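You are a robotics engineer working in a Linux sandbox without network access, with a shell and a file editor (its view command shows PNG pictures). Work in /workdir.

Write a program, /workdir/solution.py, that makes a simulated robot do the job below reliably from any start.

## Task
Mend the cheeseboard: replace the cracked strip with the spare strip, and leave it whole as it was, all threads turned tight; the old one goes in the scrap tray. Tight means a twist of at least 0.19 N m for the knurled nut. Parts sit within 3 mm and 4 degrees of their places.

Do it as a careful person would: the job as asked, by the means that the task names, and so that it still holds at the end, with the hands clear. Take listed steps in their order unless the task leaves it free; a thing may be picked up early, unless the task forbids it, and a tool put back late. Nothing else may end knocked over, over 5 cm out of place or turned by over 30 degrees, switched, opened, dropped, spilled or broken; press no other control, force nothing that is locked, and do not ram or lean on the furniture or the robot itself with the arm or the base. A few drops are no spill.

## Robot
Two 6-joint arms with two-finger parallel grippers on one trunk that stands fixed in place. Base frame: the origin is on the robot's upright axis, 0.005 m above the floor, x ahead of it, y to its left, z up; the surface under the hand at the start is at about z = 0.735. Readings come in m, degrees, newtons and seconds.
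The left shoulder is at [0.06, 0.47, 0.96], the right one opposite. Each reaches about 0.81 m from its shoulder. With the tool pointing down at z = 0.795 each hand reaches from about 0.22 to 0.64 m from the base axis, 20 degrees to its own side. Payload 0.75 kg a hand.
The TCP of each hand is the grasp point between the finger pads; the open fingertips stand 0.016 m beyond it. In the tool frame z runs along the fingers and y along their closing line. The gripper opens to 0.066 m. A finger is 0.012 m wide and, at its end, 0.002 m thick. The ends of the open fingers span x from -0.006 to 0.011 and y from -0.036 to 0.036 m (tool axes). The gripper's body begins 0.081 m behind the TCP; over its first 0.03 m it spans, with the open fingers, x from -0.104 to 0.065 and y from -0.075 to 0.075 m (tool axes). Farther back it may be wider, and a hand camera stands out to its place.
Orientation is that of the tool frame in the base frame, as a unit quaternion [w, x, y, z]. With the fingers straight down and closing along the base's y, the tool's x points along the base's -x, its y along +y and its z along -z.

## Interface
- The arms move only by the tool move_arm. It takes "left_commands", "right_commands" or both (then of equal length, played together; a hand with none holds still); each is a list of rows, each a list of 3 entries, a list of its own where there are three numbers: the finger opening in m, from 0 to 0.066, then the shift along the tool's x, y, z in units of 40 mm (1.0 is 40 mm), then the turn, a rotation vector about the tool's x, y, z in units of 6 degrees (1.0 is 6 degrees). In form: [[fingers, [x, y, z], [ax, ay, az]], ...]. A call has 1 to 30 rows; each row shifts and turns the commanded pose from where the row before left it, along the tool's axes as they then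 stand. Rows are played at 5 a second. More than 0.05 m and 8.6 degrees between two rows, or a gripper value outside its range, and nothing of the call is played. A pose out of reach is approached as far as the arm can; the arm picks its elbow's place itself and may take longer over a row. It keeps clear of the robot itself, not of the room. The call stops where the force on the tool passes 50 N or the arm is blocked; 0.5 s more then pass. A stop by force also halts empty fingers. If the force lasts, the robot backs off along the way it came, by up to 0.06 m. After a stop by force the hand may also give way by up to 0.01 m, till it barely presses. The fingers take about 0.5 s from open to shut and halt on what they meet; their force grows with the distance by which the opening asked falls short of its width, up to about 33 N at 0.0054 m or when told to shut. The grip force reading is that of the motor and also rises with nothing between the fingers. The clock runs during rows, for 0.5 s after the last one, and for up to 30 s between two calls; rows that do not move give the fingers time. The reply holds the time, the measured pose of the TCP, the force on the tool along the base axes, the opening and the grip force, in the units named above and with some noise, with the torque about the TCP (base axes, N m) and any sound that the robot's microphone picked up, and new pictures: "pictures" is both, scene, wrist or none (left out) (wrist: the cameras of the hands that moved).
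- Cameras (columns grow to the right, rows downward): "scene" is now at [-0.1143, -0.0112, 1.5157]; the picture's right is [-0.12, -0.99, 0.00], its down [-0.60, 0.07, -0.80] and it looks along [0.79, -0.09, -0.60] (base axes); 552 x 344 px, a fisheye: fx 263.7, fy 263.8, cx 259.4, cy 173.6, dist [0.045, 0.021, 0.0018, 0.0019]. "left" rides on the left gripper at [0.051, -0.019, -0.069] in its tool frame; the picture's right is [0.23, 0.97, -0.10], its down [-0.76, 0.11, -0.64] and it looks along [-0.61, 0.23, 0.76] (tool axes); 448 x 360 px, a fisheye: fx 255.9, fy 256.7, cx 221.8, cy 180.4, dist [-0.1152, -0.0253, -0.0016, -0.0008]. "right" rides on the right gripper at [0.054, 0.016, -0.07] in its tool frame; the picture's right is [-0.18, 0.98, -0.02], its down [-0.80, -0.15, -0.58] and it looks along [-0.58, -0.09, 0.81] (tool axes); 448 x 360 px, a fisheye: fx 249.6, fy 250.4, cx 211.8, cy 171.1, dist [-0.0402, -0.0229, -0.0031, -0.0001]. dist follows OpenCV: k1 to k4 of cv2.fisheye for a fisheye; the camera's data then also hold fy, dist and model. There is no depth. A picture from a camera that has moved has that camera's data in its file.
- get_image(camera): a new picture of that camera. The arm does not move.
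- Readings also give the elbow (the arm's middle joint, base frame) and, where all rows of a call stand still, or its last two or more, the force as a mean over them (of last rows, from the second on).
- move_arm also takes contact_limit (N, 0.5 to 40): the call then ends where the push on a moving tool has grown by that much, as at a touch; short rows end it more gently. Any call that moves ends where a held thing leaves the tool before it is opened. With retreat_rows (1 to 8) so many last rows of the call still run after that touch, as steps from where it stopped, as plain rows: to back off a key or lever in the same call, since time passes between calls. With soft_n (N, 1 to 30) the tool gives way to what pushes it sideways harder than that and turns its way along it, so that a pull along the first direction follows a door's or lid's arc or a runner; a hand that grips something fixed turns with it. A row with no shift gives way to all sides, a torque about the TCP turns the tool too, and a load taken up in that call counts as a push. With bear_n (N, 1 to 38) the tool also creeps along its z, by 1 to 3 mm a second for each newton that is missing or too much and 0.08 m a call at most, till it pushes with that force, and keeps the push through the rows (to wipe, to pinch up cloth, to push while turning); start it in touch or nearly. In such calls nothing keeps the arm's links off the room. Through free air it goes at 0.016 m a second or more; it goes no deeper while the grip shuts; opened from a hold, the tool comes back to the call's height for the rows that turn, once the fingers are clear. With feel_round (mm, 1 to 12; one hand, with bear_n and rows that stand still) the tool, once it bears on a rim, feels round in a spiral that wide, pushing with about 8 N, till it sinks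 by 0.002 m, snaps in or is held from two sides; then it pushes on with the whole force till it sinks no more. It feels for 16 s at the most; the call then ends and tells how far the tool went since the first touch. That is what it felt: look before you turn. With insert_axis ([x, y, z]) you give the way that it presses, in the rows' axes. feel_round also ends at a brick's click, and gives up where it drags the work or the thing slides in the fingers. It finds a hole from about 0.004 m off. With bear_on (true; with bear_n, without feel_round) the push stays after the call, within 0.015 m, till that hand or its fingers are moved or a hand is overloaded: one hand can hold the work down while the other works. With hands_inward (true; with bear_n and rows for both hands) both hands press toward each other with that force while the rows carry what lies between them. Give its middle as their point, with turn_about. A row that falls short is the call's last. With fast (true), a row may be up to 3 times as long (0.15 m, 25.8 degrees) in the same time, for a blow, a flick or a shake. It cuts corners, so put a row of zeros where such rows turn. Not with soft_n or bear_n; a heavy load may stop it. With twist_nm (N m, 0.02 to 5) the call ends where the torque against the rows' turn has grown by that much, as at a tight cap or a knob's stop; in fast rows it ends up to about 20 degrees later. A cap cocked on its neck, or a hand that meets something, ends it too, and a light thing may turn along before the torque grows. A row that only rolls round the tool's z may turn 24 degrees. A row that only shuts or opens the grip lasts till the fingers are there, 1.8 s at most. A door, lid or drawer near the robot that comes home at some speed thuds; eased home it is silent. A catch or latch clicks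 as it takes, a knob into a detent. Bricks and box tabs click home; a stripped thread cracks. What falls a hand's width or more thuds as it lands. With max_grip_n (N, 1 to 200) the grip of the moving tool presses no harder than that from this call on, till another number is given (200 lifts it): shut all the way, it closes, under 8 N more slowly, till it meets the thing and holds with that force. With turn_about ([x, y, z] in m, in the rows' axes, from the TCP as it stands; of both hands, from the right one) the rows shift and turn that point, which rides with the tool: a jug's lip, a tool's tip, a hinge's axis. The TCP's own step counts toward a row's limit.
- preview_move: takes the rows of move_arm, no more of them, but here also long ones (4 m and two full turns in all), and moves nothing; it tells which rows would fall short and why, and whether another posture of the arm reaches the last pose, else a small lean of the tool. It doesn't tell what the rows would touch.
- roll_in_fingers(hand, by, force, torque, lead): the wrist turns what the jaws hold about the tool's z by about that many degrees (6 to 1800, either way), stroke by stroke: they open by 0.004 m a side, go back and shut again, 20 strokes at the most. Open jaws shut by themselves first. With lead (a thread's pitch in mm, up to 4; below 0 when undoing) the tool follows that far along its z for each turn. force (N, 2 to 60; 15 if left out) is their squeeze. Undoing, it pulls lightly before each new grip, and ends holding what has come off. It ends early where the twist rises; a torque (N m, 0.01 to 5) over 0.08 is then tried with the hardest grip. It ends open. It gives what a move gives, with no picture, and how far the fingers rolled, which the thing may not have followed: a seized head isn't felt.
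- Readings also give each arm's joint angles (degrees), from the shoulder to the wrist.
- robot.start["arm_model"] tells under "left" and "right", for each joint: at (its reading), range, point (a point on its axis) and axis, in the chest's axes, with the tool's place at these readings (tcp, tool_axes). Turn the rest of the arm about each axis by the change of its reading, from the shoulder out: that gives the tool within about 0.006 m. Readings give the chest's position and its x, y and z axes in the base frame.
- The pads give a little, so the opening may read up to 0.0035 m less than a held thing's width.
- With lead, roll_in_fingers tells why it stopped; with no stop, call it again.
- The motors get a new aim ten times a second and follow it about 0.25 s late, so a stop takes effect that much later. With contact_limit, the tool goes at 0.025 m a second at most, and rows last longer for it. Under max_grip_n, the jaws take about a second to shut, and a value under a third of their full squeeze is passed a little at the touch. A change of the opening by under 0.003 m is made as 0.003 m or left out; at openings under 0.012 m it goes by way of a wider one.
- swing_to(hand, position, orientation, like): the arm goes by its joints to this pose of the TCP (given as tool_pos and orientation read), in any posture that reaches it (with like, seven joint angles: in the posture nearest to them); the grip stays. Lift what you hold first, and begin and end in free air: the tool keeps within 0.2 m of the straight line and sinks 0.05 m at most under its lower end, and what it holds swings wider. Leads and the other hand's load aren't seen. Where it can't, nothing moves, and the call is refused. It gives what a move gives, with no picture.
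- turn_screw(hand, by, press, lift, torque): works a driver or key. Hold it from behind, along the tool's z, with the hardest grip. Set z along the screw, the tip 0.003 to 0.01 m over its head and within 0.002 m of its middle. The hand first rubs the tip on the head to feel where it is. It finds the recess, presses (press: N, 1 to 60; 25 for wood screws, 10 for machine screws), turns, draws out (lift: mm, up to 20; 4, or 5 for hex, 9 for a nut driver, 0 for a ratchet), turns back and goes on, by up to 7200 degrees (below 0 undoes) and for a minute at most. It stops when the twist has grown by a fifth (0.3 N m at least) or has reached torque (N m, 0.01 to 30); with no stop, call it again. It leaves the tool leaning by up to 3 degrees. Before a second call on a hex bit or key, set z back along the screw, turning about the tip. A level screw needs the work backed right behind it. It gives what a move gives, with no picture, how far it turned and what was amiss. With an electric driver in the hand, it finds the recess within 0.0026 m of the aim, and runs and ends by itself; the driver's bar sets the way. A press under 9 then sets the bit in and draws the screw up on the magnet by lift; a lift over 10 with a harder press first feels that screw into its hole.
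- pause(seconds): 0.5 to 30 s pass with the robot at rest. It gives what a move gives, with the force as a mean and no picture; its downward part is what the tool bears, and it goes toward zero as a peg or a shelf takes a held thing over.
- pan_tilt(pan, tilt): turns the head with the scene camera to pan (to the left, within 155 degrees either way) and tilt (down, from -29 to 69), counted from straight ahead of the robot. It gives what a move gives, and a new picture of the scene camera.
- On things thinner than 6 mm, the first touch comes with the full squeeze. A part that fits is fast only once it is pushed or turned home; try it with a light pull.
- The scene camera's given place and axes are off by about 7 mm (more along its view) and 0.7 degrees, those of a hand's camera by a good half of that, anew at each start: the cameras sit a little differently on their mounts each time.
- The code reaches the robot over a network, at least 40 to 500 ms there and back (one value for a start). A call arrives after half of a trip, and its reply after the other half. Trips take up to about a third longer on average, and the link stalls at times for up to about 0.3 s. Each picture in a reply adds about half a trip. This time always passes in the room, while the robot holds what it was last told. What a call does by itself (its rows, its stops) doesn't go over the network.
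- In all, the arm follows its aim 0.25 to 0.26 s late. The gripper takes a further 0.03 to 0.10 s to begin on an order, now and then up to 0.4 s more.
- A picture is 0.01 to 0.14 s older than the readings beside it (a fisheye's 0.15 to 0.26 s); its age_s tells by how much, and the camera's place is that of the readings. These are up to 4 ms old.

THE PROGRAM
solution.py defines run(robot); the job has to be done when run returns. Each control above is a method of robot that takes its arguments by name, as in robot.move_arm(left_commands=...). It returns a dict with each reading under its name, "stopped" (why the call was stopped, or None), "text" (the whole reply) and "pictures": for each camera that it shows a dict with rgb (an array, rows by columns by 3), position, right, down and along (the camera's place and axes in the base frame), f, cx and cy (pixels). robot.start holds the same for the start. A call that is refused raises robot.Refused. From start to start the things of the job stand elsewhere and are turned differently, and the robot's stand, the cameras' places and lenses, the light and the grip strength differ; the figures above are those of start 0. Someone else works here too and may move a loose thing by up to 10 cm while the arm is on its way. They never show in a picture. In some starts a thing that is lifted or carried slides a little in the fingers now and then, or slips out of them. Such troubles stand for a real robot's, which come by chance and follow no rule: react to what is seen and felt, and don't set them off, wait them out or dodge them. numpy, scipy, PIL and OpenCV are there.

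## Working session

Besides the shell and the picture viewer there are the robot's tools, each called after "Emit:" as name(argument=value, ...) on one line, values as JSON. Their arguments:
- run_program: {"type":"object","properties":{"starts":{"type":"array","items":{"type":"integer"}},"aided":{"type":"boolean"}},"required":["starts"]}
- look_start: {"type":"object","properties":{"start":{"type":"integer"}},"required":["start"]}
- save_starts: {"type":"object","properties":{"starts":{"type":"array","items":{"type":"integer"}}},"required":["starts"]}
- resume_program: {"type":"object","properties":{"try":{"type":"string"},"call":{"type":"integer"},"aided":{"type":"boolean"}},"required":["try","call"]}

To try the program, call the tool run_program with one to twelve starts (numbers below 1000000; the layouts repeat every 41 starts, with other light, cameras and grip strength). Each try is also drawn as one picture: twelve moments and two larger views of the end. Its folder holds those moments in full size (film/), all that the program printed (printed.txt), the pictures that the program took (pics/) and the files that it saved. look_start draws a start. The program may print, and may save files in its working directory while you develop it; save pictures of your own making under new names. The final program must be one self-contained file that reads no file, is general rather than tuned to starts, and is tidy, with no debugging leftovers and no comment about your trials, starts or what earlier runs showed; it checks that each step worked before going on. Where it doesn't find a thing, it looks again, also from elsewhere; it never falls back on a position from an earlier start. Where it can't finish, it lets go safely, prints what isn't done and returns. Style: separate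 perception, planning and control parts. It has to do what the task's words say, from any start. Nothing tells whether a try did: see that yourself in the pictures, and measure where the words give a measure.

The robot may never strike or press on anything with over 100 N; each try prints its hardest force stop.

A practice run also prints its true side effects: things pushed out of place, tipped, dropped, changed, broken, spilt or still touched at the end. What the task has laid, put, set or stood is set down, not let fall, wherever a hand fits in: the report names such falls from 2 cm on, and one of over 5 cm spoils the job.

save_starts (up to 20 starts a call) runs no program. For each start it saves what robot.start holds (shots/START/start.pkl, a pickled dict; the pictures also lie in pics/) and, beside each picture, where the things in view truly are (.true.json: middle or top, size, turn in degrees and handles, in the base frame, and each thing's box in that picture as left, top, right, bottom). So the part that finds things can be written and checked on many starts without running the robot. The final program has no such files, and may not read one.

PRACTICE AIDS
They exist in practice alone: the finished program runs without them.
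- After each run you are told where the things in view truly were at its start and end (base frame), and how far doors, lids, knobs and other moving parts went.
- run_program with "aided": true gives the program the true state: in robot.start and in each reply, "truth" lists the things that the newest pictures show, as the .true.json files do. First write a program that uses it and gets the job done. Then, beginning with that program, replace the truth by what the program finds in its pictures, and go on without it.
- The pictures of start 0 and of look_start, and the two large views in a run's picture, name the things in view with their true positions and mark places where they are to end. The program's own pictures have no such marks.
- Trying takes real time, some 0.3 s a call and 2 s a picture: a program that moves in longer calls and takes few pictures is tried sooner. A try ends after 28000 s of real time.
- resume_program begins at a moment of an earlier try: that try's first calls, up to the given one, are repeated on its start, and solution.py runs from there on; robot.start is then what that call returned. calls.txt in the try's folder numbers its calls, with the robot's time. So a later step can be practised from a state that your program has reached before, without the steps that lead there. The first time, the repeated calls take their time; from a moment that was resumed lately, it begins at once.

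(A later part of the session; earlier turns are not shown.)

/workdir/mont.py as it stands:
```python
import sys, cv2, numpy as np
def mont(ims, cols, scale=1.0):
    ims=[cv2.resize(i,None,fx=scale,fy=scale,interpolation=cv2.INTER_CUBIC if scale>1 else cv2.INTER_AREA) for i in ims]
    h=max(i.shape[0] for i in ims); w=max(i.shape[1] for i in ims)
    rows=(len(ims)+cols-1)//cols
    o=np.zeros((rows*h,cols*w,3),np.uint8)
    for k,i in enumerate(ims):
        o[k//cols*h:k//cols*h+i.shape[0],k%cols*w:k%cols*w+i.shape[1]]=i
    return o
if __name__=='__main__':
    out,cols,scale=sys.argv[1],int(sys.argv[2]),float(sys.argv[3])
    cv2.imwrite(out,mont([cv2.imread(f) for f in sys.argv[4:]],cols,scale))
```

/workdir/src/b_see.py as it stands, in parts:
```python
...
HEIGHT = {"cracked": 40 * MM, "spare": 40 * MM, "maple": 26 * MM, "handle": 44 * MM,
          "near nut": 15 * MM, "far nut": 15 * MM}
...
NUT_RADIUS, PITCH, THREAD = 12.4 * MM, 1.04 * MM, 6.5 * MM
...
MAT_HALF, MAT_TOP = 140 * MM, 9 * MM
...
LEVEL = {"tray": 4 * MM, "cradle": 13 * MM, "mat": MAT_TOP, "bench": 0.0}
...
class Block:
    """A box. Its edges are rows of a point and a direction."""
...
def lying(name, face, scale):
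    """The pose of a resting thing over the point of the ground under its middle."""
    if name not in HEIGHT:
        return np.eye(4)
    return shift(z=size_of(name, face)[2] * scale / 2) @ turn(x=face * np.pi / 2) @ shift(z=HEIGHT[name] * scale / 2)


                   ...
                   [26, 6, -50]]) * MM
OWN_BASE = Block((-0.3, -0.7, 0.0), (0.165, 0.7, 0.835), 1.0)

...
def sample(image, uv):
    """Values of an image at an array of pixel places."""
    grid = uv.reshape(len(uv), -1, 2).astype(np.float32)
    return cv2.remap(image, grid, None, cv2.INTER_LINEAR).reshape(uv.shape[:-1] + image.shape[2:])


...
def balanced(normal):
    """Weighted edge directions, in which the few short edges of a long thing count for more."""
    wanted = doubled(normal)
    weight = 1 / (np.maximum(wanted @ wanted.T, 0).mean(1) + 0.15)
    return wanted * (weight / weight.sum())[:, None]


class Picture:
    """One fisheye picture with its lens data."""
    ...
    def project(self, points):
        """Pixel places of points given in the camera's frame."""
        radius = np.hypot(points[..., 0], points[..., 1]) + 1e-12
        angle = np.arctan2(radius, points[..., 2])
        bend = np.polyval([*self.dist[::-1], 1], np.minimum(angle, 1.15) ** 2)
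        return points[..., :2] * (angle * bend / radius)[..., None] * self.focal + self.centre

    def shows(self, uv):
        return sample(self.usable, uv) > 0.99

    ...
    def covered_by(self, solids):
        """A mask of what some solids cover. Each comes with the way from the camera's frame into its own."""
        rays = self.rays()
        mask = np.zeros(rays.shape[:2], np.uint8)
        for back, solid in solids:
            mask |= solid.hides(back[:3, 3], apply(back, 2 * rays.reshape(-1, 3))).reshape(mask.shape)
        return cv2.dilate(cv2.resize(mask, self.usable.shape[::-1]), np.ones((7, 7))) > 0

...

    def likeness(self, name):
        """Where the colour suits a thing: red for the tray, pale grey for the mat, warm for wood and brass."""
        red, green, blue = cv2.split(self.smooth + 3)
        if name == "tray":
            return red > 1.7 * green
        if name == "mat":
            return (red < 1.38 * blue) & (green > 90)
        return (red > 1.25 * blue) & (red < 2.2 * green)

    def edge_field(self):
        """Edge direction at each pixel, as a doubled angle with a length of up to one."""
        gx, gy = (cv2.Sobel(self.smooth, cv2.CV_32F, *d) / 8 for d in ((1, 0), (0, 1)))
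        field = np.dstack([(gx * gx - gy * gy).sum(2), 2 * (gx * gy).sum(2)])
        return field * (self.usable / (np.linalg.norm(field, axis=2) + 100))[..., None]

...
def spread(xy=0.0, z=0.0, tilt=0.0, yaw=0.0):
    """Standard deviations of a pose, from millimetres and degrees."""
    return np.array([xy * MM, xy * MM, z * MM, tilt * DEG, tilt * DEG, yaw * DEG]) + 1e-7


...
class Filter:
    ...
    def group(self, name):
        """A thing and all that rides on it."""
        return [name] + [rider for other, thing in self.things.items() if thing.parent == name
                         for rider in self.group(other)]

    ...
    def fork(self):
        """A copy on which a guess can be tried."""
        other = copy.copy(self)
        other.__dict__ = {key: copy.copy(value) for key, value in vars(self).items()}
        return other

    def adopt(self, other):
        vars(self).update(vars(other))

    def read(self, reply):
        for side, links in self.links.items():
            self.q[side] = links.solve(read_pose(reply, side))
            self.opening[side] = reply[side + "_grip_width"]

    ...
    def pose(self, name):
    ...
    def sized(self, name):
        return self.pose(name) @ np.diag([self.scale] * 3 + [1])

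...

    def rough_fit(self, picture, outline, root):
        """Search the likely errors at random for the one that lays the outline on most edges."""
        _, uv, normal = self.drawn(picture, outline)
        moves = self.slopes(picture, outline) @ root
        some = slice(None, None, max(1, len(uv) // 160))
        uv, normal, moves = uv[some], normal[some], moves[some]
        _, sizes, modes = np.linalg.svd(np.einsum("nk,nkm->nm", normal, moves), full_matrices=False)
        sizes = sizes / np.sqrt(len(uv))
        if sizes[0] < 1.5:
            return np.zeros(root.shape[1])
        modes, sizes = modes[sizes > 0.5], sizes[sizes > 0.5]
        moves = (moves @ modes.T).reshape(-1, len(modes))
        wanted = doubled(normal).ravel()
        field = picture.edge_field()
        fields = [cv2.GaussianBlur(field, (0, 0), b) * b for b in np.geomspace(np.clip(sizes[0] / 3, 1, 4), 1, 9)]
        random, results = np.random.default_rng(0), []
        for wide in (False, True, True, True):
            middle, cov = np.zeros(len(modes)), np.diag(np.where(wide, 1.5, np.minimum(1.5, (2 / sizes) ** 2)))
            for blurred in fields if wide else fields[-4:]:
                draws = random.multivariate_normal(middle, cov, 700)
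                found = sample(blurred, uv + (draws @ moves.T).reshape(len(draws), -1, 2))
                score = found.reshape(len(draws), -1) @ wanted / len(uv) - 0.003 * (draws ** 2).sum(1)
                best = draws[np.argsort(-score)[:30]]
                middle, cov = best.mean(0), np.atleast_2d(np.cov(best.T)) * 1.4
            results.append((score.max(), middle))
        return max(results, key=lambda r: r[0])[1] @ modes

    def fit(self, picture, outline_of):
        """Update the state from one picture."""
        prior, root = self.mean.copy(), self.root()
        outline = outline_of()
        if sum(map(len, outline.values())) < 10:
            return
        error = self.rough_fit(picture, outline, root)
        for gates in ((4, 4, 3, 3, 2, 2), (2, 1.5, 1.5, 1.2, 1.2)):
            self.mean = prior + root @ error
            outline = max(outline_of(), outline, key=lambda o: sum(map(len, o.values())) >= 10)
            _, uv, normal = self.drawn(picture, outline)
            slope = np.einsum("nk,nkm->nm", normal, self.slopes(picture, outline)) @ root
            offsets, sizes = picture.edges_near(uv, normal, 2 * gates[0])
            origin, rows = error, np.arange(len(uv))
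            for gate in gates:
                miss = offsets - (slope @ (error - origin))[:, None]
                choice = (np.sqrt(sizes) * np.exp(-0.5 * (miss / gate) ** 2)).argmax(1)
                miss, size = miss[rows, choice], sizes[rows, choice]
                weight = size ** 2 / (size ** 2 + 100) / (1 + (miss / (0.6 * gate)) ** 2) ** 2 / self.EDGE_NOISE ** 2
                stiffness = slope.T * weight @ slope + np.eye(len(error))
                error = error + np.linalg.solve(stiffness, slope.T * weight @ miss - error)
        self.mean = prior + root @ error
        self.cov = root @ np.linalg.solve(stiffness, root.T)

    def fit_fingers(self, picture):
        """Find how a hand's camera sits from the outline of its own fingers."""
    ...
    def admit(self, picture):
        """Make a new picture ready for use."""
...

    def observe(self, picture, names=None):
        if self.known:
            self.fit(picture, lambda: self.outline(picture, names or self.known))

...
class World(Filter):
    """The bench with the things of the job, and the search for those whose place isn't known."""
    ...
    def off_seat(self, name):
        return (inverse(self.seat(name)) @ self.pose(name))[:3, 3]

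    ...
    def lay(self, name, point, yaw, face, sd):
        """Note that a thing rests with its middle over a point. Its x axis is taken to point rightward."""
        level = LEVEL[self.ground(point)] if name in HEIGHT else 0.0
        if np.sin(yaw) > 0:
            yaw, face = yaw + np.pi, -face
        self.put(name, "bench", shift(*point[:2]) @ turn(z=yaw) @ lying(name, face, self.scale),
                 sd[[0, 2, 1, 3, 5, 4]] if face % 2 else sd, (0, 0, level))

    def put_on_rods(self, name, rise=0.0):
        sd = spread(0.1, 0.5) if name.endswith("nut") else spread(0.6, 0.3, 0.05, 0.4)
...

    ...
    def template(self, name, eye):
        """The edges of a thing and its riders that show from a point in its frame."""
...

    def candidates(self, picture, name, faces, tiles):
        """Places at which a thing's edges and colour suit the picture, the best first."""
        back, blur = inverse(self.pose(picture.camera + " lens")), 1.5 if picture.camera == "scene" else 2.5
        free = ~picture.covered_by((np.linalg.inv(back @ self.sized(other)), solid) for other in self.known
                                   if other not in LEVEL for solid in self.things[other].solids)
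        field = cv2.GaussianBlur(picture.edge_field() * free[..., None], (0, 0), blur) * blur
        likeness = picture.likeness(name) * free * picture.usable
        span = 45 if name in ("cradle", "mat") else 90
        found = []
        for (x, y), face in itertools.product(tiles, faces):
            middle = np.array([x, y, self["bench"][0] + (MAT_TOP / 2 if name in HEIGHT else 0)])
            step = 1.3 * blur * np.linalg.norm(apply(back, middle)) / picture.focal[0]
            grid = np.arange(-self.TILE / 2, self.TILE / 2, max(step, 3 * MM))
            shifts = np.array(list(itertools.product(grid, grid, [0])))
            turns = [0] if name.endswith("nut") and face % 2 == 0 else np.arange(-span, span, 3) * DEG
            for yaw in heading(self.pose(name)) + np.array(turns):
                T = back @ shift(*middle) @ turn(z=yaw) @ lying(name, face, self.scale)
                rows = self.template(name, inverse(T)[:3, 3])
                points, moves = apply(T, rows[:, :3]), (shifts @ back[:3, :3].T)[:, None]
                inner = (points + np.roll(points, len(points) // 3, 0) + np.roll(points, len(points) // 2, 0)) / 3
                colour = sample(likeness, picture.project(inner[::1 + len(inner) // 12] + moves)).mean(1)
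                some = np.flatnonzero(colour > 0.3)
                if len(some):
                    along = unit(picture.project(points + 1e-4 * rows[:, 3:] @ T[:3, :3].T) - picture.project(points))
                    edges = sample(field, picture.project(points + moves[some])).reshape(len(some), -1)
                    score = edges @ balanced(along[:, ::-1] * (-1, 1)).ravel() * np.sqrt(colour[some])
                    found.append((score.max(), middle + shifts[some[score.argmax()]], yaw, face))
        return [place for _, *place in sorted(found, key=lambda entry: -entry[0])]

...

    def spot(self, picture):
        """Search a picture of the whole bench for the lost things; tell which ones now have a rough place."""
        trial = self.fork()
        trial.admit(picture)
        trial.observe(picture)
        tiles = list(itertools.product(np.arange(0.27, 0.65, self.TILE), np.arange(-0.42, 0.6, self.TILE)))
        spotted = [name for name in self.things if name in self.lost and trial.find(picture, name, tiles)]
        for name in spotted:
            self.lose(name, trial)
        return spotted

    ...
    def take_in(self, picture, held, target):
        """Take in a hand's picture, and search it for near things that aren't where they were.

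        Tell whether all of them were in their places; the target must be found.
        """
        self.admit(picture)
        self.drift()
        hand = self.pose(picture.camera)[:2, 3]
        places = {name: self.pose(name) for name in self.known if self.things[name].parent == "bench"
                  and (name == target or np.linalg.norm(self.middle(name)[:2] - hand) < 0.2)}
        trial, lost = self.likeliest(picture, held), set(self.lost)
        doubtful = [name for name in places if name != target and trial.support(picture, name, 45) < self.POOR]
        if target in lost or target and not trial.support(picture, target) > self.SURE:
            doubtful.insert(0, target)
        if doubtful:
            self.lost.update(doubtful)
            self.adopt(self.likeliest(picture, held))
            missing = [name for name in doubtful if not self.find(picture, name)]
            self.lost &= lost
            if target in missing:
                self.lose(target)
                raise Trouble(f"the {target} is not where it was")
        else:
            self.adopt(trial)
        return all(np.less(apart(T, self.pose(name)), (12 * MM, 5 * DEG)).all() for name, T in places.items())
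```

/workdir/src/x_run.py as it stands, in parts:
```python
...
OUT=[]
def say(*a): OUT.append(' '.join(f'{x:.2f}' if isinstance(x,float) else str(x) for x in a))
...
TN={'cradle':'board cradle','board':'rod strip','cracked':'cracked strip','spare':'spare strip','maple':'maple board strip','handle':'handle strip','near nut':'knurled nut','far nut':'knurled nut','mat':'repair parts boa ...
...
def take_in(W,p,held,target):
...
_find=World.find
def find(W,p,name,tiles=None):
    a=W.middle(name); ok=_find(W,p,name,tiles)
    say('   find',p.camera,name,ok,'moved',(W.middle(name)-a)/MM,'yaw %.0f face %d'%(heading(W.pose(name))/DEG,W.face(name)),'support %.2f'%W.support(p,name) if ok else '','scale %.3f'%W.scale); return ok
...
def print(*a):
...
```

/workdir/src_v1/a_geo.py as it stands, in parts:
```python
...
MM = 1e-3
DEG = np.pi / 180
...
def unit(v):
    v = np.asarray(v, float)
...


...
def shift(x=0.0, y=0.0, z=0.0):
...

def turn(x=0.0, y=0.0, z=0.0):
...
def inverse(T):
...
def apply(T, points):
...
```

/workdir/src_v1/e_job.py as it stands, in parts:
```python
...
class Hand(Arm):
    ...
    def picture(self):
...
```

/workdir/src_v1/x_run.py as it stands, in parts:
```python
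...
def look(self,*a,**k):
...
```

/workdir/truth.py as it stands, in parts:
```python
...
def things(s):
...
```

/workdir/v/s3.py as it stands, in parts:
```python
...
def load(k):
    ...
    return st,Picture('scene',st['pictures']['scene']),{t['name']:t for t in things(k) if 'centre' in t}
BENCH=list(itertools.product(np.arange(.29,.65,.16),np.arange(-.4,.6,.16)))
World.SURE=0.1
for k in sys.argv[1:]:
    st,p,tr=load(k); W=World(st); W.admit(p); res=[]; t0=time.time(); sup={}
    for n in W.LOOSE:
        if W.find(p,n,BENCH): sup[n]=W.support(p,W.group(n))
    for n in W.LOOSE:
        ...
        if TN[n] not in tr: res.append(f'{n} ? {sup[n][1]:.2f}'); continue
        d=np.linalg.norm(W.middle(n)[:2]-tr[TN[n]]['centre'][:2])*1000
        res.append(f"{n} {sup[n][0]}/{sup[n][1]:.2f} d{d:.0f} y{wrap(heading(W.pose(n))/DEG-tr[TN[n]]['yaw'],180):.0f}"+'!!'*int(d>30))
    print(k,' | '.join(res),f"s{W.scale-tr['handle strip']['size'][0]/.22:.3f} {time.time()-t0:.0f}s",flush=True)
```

View /workdir/v/a.png

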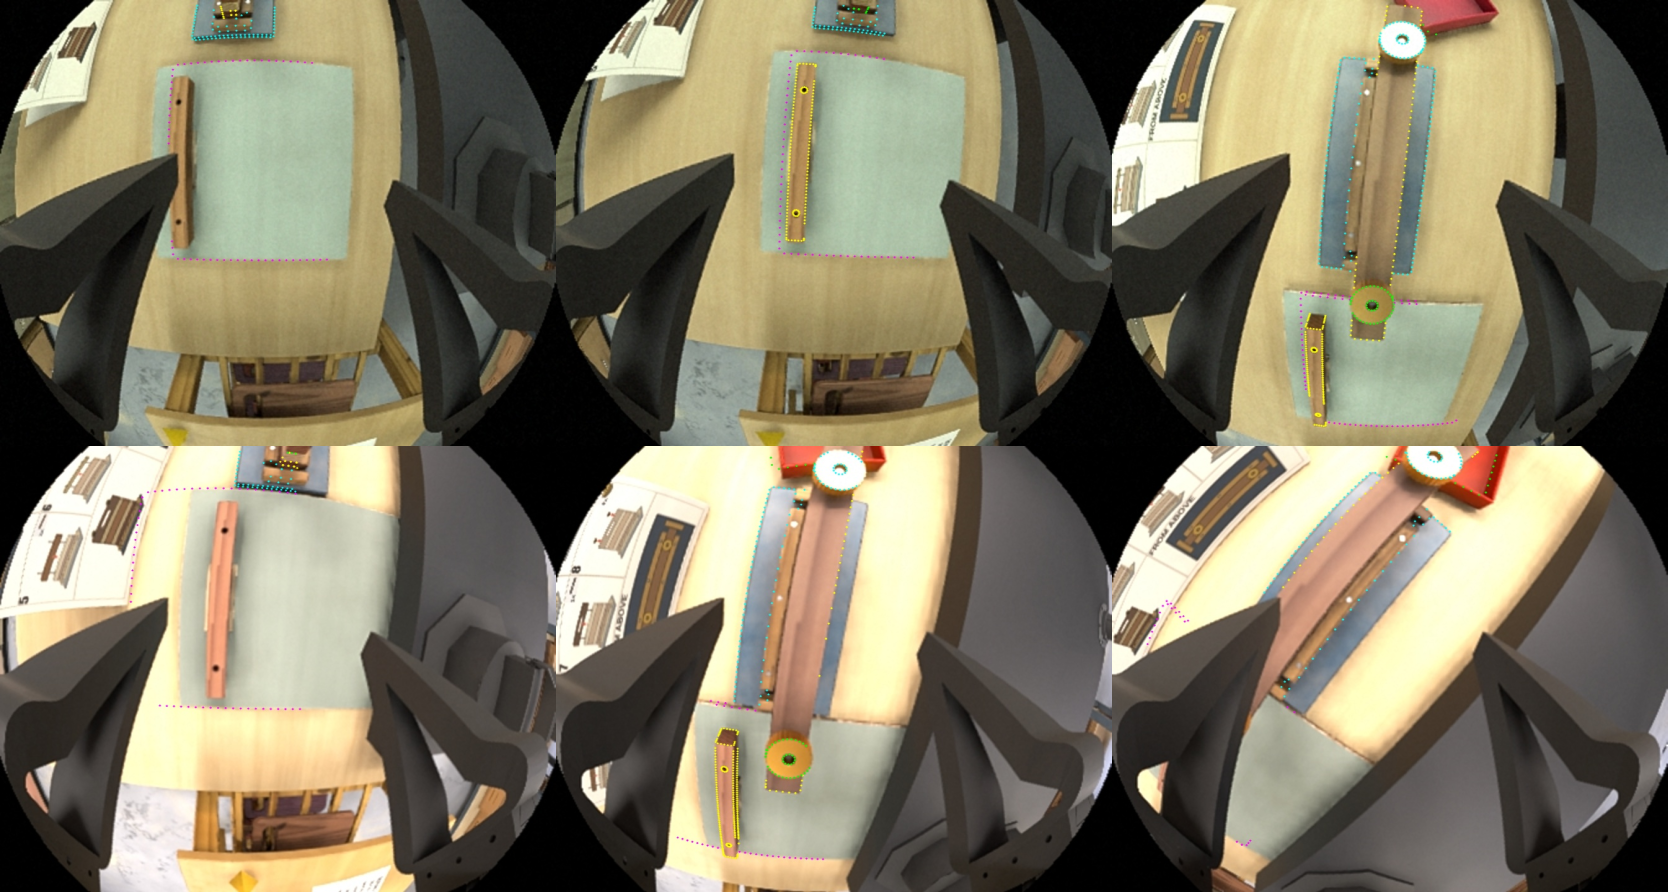

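```bash
cd /workdir && python3 - <<'E'
s=open('src/b_see.py').read()
s=s.replace("Block((-0.3, -0.7, 0.0), (0.165, 0.7, 0.835), 1.0)","Block((-0.3, -0.7, 0.74), (0.165, 0.7, 0.835), 1.0)")
a=s.index('    def likeness'); b=s.index('    def edge_field')
s=s[:a]+'''    def likeness(self, name, bench):
        """Where the colour suits a thing, given some pixel places that mostly show the bench.

        The tray is red, wood and brass are warm, and the mat is pale and cooler than the bench.
        """
        red, green, blue = cv2.split(cv2.blur(self.smooth, (3, 3)) + 3)
        if name == "tray":
            return red > 1.7 * green
        if name != "mat":
            return (red > 1.25 * blue) & (red < 2.2 * green)
        warmth = red * red / (green * blue)
        usual = np.percentile(sample(warmth, bench), 65) if len(bench) else 0
        return (warmth < 0.7 * usual) & (green > 80)

'''+s[b:]
s=s.replace('''    def candidates(self''','''    def colour_map(self, picture, name):
        """How well each pixel suits a thing's colour, and which pixels no other part covers."""
        back = inverse(self.pose(picture.camera + " lens"))
        free = ~picture.covered_by((np.linalg.inv(back @ self.sized(other)), solid) for other in self.known
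                                   if other not in LEVEL for solid in self.things[other].solids)
        bench = picture.project(apply(back @ self.pose("bench"), np.mgrid[0.25:0.6:0.02, -0.3:0.6:0.02, :1].reshape(3, -1).T))
        suits = picture.likeness(name, bench[picture.shows(bench)])
        return np.where(free * picture.usable, suits, 0.5).astype(np.float32), free

    def candidates(self''')
a=s.index('    def candidates'); b=s.index('    def spot')
s=s[:a]+'''    def candidates(self, picture, name, tiles):
        """Places at which a thing's edges and colour suit the picture, the best first, with the colour's share."""
        back, blur = inverse(self.pose(picture.camera + " lens")), 1.5 if picture.camera == "scene" else 2.5
        colours, free = self.colour_map(picture, name)
        field = cv2.GaussianBlur(picture.edge_field() * free[..., None], (0, 0), blur) * blur
        span, found = 45 if name in ("cradle", "mat") else 90, []
        for tile, face in itertools.product(tiles, (0, 1) if name in self.fallen else (self.face(name),)):
            middle = np.array([*tile, self["bench"][0] + (MAT_TOP / 2 if name in HEIGHT else 0)])
            step = 1.3 * blur * np.linalg.norm(apply(back, middle)) / picture.focal[0]
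            grid = np.arange(-self.TILE / 2, self.TILE / 2, max(step, 3 * MM))
            shifts = np.array(list(itertools.product(grid, grid, [0])))
            moves = (shifts @ back[:3, :3].T)[:, None]
            for yaw in (np.arange(-span, span, 180 if name.endswith("nut") and face == 0 else 3) - 89) * DEG:
                T = back @ shift(*middle) @ turn(z=yaw) @ lying(name, face, self.scale)
                rows = self.template(name, inverse(T)[:3, 3])
                points = apply(T, rows[:, :3])
                inner = 0.85 * points[::1 + len(points) // 24] + 0.15 * points.mean(0)
                colour = sample(colours, picture.project(inner + moves)).mean(1)
                some = np.flatnonzero(colour > (0.55 if name in ("mat", "tray") else 0.3))
                if len(some):
                    along = unit(picture.project(points + 1e-4 * rows[:, 3:] @ T[:3, :3].T) - picture.project(points))
                    edges = sample(field, picture.project(points + moves[some])).reshape(len(some), -1)
                    weight = colour[some] ** (2 if name == "mat" else 0.5)
                    score = edges @ balanced(along[:, ::-1] * (-1, 1)).ravel() * weight
                    best = score.argmax()
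                    found.append((score[best], weight[best], middle + shifts[some[best]], yaw, face))
        found.sort(key=lambda entry: -entry[0])
        return [entry[1:] for entry in found[:5] if entry[0] > 0.75 * found[0][0]]

    def guesses(self, picture, name, tiles, stays):
        """Copies of the estimate with a thing in one likely place each, and how much each is favoured."""
        if stays:
            trial = self.fork()
            trial.lost.discard(name)
            yield trial, 1.2
        if name in self.fallen and np.linalg.norm(self.off_seat(name)[:2]) < 10 * MM:
            trial = self.fork()
            trial.put_on_rods(name, THREAD * name.endswith("nut"))
            yield trial, 1.0
        places = self.candidates(picture, name, tiles)
        for weight, point, yaw, face in places:
            trial = self.fork()
            trial.lay(name, point, yaw, face, spread(10, 1.5, 0.5, 2) if name in HEIGHT else spread(10, 0, 0, 2))
            yield trial, weight / max(place[0] for place in places)

    def find(self, picture, name, tiles=None, stays=False):
        """Search a picture for a thing, by default round its last place; tell whether it was found."""
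        if tiles is None:
            tiles = self.middle(name)[:2] + np.array(list(itertools.product((-0.5, 0.5), repeat=2))) * self.TILE
        best, winner = 0.0, None
        for trial, favour in self.guesses(picture, name, tiles, stays):
            trial.observe(picture, trial.group(name), wide=False)
            support = trial.support(picture, name)
            if support > self.FAIR and support * favour > best:
                best, winner = support * favour, trial
        if winner:
            self.adopt(winner)
        return winner is not None

'''+s[b:]
s=s.replace("if not self.find(picture, name)]","if not self.find(picture, name, stays=name not in lost)]")
s=s.replace("def rough_fit(self, picture, outline, root):","def rough_fit(self, picture, outline, root, wide):")
s=s.replace('''        for wide in (False, True, True, True):
''','''        for wide in (False, True, True, True) if wide else (False,):
''')
s=s.replace("def fit(self, picture, outline_of):","def fit(self, picture, outline_of, wide=True):").replace("self.rough_fit(picture, outline, root)","self.rough_fit(picture, outline, root, wide)")
s=s.replace("def observe(self, picture, names=None):","def observe(self, picture, names=None, wide=True):").replace("names or self.known))","names or self.known), wide)")
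open('src/b_see.py','w').write(s)
s=open('src/x_run.py').read()
s=s.replace("def find(W,p,name,tiles=None):","def find(W,p,name,*a_,**k):").replace("ok=_find(W,p,name,tiles)","ok=_find(W,p,name,*a_,**k)")
open('src/x_run.py','w').write(s)
s=open('v/s3.py').read()
s=s.replace("World.SURE=0.1\n","").replace("sup[n]=W.support(p,W.group(n))","sup[n]=(0,W.support(p,n))").replace("{sup[n][0]}/","").replace("np.arange(.29,.65,.16),np.arange(-.4,.6,.16)","np.arange(.27,.65,.16),np.arange(-.42,.6,.16)")
s=s.replace("d=np.linalg.norm(W.middle(n)[:2]-tr[TN[n]]['centre'][:2])*1000","d=np.linalg.norm(W.middle(n)[:2]-tr[TN[n]]['centre'][:2]-(W.middle('cradle')-tr['handle strip']['centre'])[:2])*1000").replace("d>30","d>15")
open('v/s3.py','w').write(s)
E
cat > v/s5.py <<'E'
"""replay the pictures of a survey"""
import sys; sys.path.insert(0,'src'); sys.path.insert(0,'.')
import os,re
from x_run import *
import x_run
for d in sys.argv[1:]:
    log=pickle.load(open(f'runs/{d}/log.pkl','rb')); W=World(log[0][2]); cal=set()
    tg={int(m[0]):m[1] for m in re.findall(r'(\d+) t \d+ look. [\d.]+s (\w*) ',open(f'runs/{d}/out.txt').read())}
    class R: pass
    CUR[0]=R; os.chdir('v')
    for n,(f,k,r) in enumerate(log):
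        W.read(r); R.log=log[:n+1]; R.n=n
        for c,pd in (r.get('pictures') or {}).items() if n else ():
            p=Picture(c,pd)
            if c=='scene': W.spot(p); continue
            if c not in cal: W.fit_fingers(p); cal.add(c)
            if c=='right' and tg[n]=='mat': continue
            try:
                if tg[n]=='spare' and 'mat' in W.lost: W.take_in(p,None,'mat')
                W.take_in(p,None,tg[n] or None)
            except Trouble as e: say(e)
    tr={t['name']:t for _,_,r in log for t in r.get('truth') or [] if 'centre' in t}
    say(*[f"{n} {((W.middle(n)-tr[TN[n]]['centre'])/MM).round()}" for n in W.LOOSE],W.scale,tr['handle strip']['size'][0]/.22); os.chdir('..')
builtins.print('\n'.join(l[:150] for l in OUT if 'truth' not in l and 'scene' not in l))
E
export OMP_NUM_THREADS=1; python3 v/s5.py 021_start{9,12,20,35} > v/o3.txt 2>&1 &  python3 v/s3.py r1 r2 r3 r4 r5 r6 r8 r9 > v/o1.txt 2>&1; wait;  (python3 v/s3.py $(seq 0 19) >> v/o1.txt 2>&1 & python3 v/s3.py $(seq 20 39) >v/o2.txt 2>&1; wait); cat v/o1.txt v/o2.txt | grep -E '!!|LOST|Error| 0\.[34][0-5]? '; cat v/o3.txt
```

```text
Still running in the background as job /tmp/bash_jobs.1000/5a1bfdcb4cd3 (pid 4852).
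```

```bash
cd /workdir && cat /tmp/bash_jobs.1000/5a1bfdcb4cd3/stdout | grep -v 'find '; tail -3 v/o2.txt
```

```text
r9 tray 0.91 d8 y3 | cradle 0.58 d0 y2 | mat 0.41 d329 y-4!! | spare 0.56 d6 y2 s-0.015 26s
1 tray 0.78 d29 y-0!! | cradle 0.55 d0 y-1 | mat 0.72 d3 y-0 | spare 0.56 d3 y-0 s-0.017 32s
9 tray 0.92 d1 y0 | cradle 0.59 d0 y0 | mat 0.44 d314 y-5!! | spare 0.58 d6 y0 s-0.009 27s
32 tray 0.85 d11 y1 | cradle 0.61 d0 y2 | mat 0.57 d12 y2 | spare 0.42 d12 y2 s0.012 28s
35 tray 0.87 d6 y0 | cradle 0.59 d0 y1 | mat 0.49 d64 y-1!! | spare 0.55 d5 y1 s-0.026 24s
5 t 41 lookr 1.3s tray tray:0.89 
8 t 50 lookl 3.1s cradle cradle:0.62 
16 t 80 lookl 0.9s mat cradle:0.53 
the mat is not where it was
18 t 91 lookl 0.2s cradle cradle:0.65 
20 t 95 lookl 0.2s cradle tray:0.61 cradle:0.72 
tray [ -8.   8. -12.] cradle [ -8.  -1. -13.] mat [ 144. -278.  -17.] spare [ -1.   5. -23.] 1.04 1.02
5 t 38 lookr 1.2s tray tray:0.89 
8 t 46 lookl 3.7s cradle cradle:0.70 
10 t 54 lookl 1.7s mat cradle:0.58 mat:0.71 
12 t 60 lookl 6.0s spare cradle:0.56 mat:0.67 spare:0.73 
14 t 70 lookl 0.2s cradle cradle:0.73 mat:0.57 spare:0.67 
16 t 73 lookl 0.2s cradle tray:0.29 cradle:0.76 mat:0.54 
tray [ 7. 31.  2.] cradle [2. 4. 2.] mat [-0.  2. -0.] spare [-0.  3.  2.] 0.94 0.95
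5 t 41 lookr 1.0s tray tray:0.93 
8 t 49 lookl 3.9s cradle cradle:0.76 
10 t 58 lookl 1.3s mat cradle:0.71 mat:0.57 
12 t 63 lookl 6.7s spare cradle:0.56 mat:0.55 spare:0.68 
14 t 75 lookl 0.2s cradle cradle:0.78 mat:0.60 spare:0.68 
16 t 78 lookl 0.2s cradle tray:0.67 cradle:0.75 mat:0.56 
tray [-5. 26. -3.] cradle [-2.  0. -3.] mat [-2.  0. -6.] spare [-2.  1. -3.] 0.96 0.97
5 t 35 lookr 1.4s tray tray:0.92 
8 t 42 lookl 3.0s cradle  
the cradle is not where it was
10 t 50 lookl 0.3s mat  
the mat is not where it was
12 t 54 lookl 0.3s mat  
the mat is not where it was
14 t 63 lookl 3.3s cradle cradle:0.75 
16 t 66 lookl 0.2s cradle cradle:0.75 
tray [-4.  2.  3.] cradle [-3. -3.  2.] mat [69. -9. -0.] spare [ 4. -9. -9.] 1.05 1.07
37 tray 0.88 d10 y-2 | cradle 0.50 d0 y-1 | mat 0.67 d10 y-1 | spare 0.52 d9 y-1 s0.004 27s
38 tray 0.89 d10 y-1 | cradle 0.63 d0 y-1 | mat 0.72 d5 y-1 | spare 0.54 d6 y-1 s-0.024 34s
39 tray 0.88 d1 y1 | cradle 0.59 d0 y1 | mat 0.51 d14 y1 | spare 0.53 d5 y1 s-0.006 28s
```

```bash
cd /workdir && cat > v/s6.py <<'E'
import sys,pickle,time; sys.path.insert(0,'src'); sys.path.insert(0,'.')
from b_see import *
from mont import mont
ims=[]
for d,n,c in (('021_start9',3,'scene'),('021_start35',3,'scene'),('021_start35',10,'left')):
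    log=pickle.load(open(f'runs/{d}/log.pkl','rb')); W=World(log[0][2]); r=log[n][2]; W.read(r); p=Picture(c,r['pictures'][c]); W.admit(p)
    m,f=W.colour_map(p,'mat'); ims+=[p.rgb[...,::-1],np.dstack([(m*255).astype(np.uint8)]*3),np.dstack([(np.linalg.norm(p.edge_field(),axis=2)*255).astype(np.uint8)]*3)]
cv2.imwrite('v/a.png',mont(ims,3))
E
python3 v/s6.py
```

```text
(no output)
```

View /workdir/v/a.png

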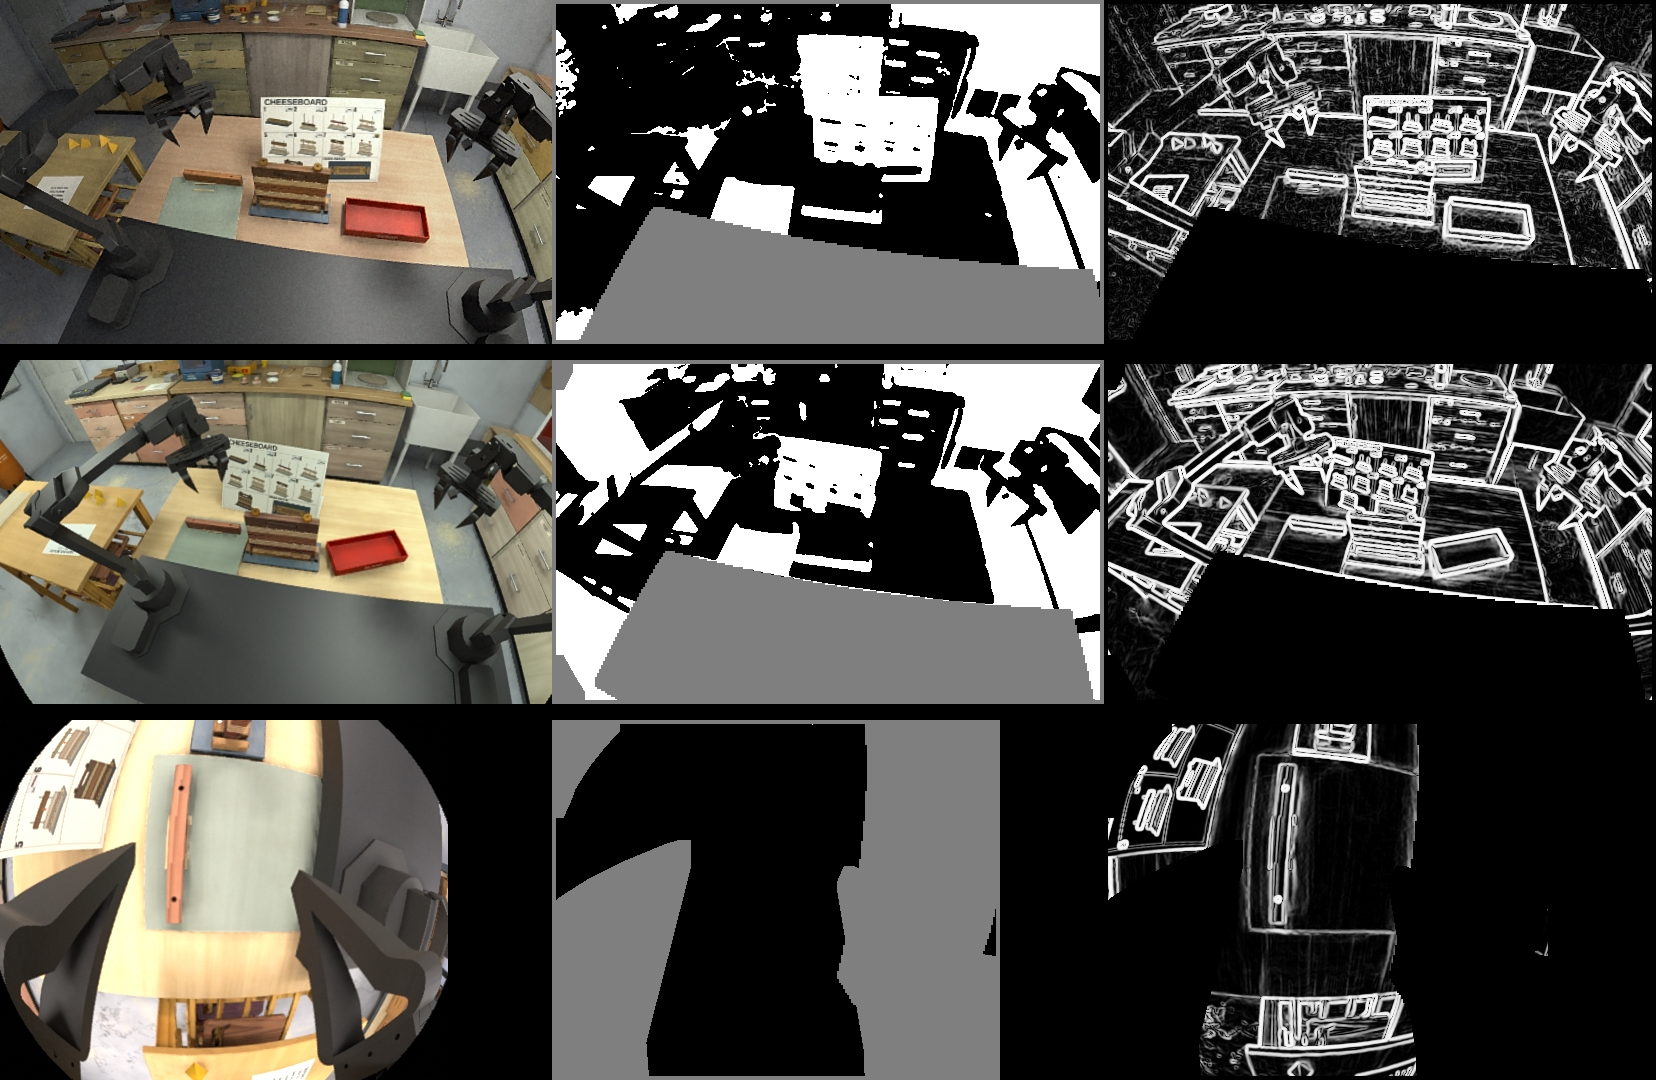

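```bash
cd /workdir && ls && wc -l a_geo.py b_see.py c_plan.py d_ctl.py e_job.py x_run.py && cat a_geo.py
```

```text
__pycache__
dev.py
exp1.py
exp2.py
geomfit.py
hand.py
jt.py
kin.py
lagfit.py
lg.py
mk.sh
mock.py
mockall.sh
mont.py
pics
plate.py
plate2.py
runs
shots
solution.py
src
src_v1
start0
strokes.py
truth.py
v
vis0.py
0 totalwc: a_geo.py: No such file or directory
wc: b_see.py: No such file or directory
wc: c_plan.py: No such file or directory
wc: d_ctl.py: No such file or directory
wc: e_job.py: No such file or directory
wc: x_run.py: No such file or directory
```

```bash
cd /workdir && sed -n 1,420p b_see.py
```

```text
sed: can't read b_see.py: No such file or directory
```

```bash
cd /workdir && cat mk.sh && wc -l src/* && cat src/a_geo.py
```

```text
#!/bin/bash
# concatenate development modules from src/ into solution.py
cd /workdir/src; cat "$@" | grep -v -E '^from [a-z]_[a-z_0-9]* import' > /workdir/solution.py
python3 -m py_compile /workdir/solution.py
  132 src/a_geo.py
  772 src/b_see.py
  225 src/c_plan.py
   90 src/d_ctl.py
  511 src/e_job.py
   33 src/x_dev.py
   35 src/x_e3.py
   18 src/x_e4.py
   40 src/x_e5.py
   14 src/x_e6.py
   23 src/x_e7.py
    1 src/x_e8.py
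   85 src/x_run.py
 1979 total
"""Mend the cheeseboard: swap the cracked strip for the spare and tighten both nuts.

The file has five parts: geometry, perception, planning, control and the job itself.
Lengths are in metres and angles in radians unless a name says otherwise.
"""

import copy
import itertools

import cv2
import numpy as np
from scipy.spatial import cKDTree
from scipy.spatial.transform import Rotation

MM = 1e-3
DEG = np.pi / 180


class Trouble(Exception):
    """A step could not be done or could not be confirmed."""


# ======================================================================================
# Geometry
# ======================================================================================

def unit(v):
    v = np.asarray(v, float)
    return v / (np.linalg.norm(v, axis=-1, keepdims=True) + 1e-12)


def rot(vector):
    return cv2.Rodrigues(np.array(vector, float))[0]


def rotvec(R):
    return Rotation.from_matrix(R[:3, :3]).as_rotvec()


def pose(R=np.eye(3), p=(0, 0, 0)):
    T = np.eye(4)
    T[:3, :3], T[:3, 3] = R[:3, :3], p
    return T


def shift(x=0.0, y=0.0, z=0.0):
    return pose(p=(x, y, z))


def turn(x=0.0, y=0.0, z=0.0):
    return pose(rot((x, y, z)))


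def nudge(twist):
    return pose(rot(twist[3:]), twist[:3])


def inverse(T):
    return pose(T[:3, :3].T, -T[:3, :3].T @ T[:3, 3])


def apply(T, points):
    return np.asarray(points) @ T[:3, :3].T + T[:3, 3]


def heading(T):
    return np.arctan2(T[1, 0], T[0, 0])


def wrap(angle, period=2 * np.pi):
    return (angle + period / 2) % period - period / 2


def between(A, B, share):
    w = rotvec(A[:3, :3].T @ B[:3, :3])
    return pose(A[:3, :3] @ rot(w * share), A[:3, 3] + share * (B[:3, 3] - A[:3, 3]))


def apart(A, B):
    """Distance and angle between two poses."""
    D = inverse(A) @ B
    return np.linalg.norm(D[:3, 3]), np.linalg.norm(rotvec(D))


def read_pose(reply, side):
    w, x, y, z = reply[side + "_orientation"]
    return pose(Rotation.from_quat([x, y, z, w]).as_matrix(), reply[side + "_tool_pos"])


class Linkage:
    """An arm as swing, shoulder, elbow, forearm roll, wrist bend and tool roll."""

    LOW = np.array([-170, -85, 14, -170, 12, -172]) * DEG
    HIGH = np.array([170, 78, 160, 170, 122, 172]) * DEG

    def __init__(self, start, side):
        model = start["arm_model"][side]
        joints = np.array([model["point"][i] for i in (1, 3, 5)] + [model["tcp"]])
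        self.shoulder = joints[0] + start["chest position"]
        self.upper, self.fore, self.hand = np.linalg.norm(np.diff(joints, axis=0), axis=1)

    def frames(self, q):
        elbow = shift(*self.shoulder) @ turn(z=q[0]) @ turn(y=q[1]) @ shift(z=self.upper)
        wrist = elbow @ turn(y=q[2]) @ shift(z=self.fore) @ turn(z=q[3])
        return elbow, wrist, wrist @ turn(y=q[4]) @ shift(z=self.hand) @ turn(z=q[5])

    def forward(self, q):
        return self.frames(q)[2]

    def solve(self, T):
        """Joint angles with the elbow up and the wrist bent forward."""
        w = T[:3, 3] - self.hand * T[:3, 2] - self.shoulder
        a, b = self.upper, self.fore
        elbow = np.arccos(np.clip((w @ w - a * a - b * b) / (2 * a * b), -1, 1))
        lift = np.arctan2(np.hypot(w[0], w[1]), w[2]) - np.arctan2(b * np.sin(elbow), a + b * np.cos(elbow))
        swing = np.arctan2(w[1], w[0])
        R = (turn(z=swing) @ turn(y=lift + elbow))[:3, :3].T @ T[:3, :3]
        return np.array([swing, lift, elbow, np.arctan2(R[1, 2], R[0, 2]),
                         np.arccos(np.clip(R[2, 2], -1, 1)), np.arctan2(R[2, 1], -R[2, 0])])

    def allows(self, q, margin=0.0):
        return bool(np.all(q > self.LOW + margin) and np.all(q < self.HIGH - margin))

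    def loads(self, q):
        """Rough torque of the arm's own weight on each joint, in N m."""
        elbow, wrist, tool = self.frames(q)
        s, e, w = self.shoulder, elbow[:3, 3], wrist[:3, 3]
        hand = 9 * 0.08 * tool[:3, 2]
        fore = hand + 14 * (w - e)
        upper = fore + 25 * (e - s)
        axes = elbow[:3, 1], elbow[:3, 1], wrist[:3, 2], wrist[:3, 1]
        return np.array([0, *(a[1] * m[0] - a[0] * m[1] for a, m in zip(axes, (upper, fore, hand, hand))), 0])
```

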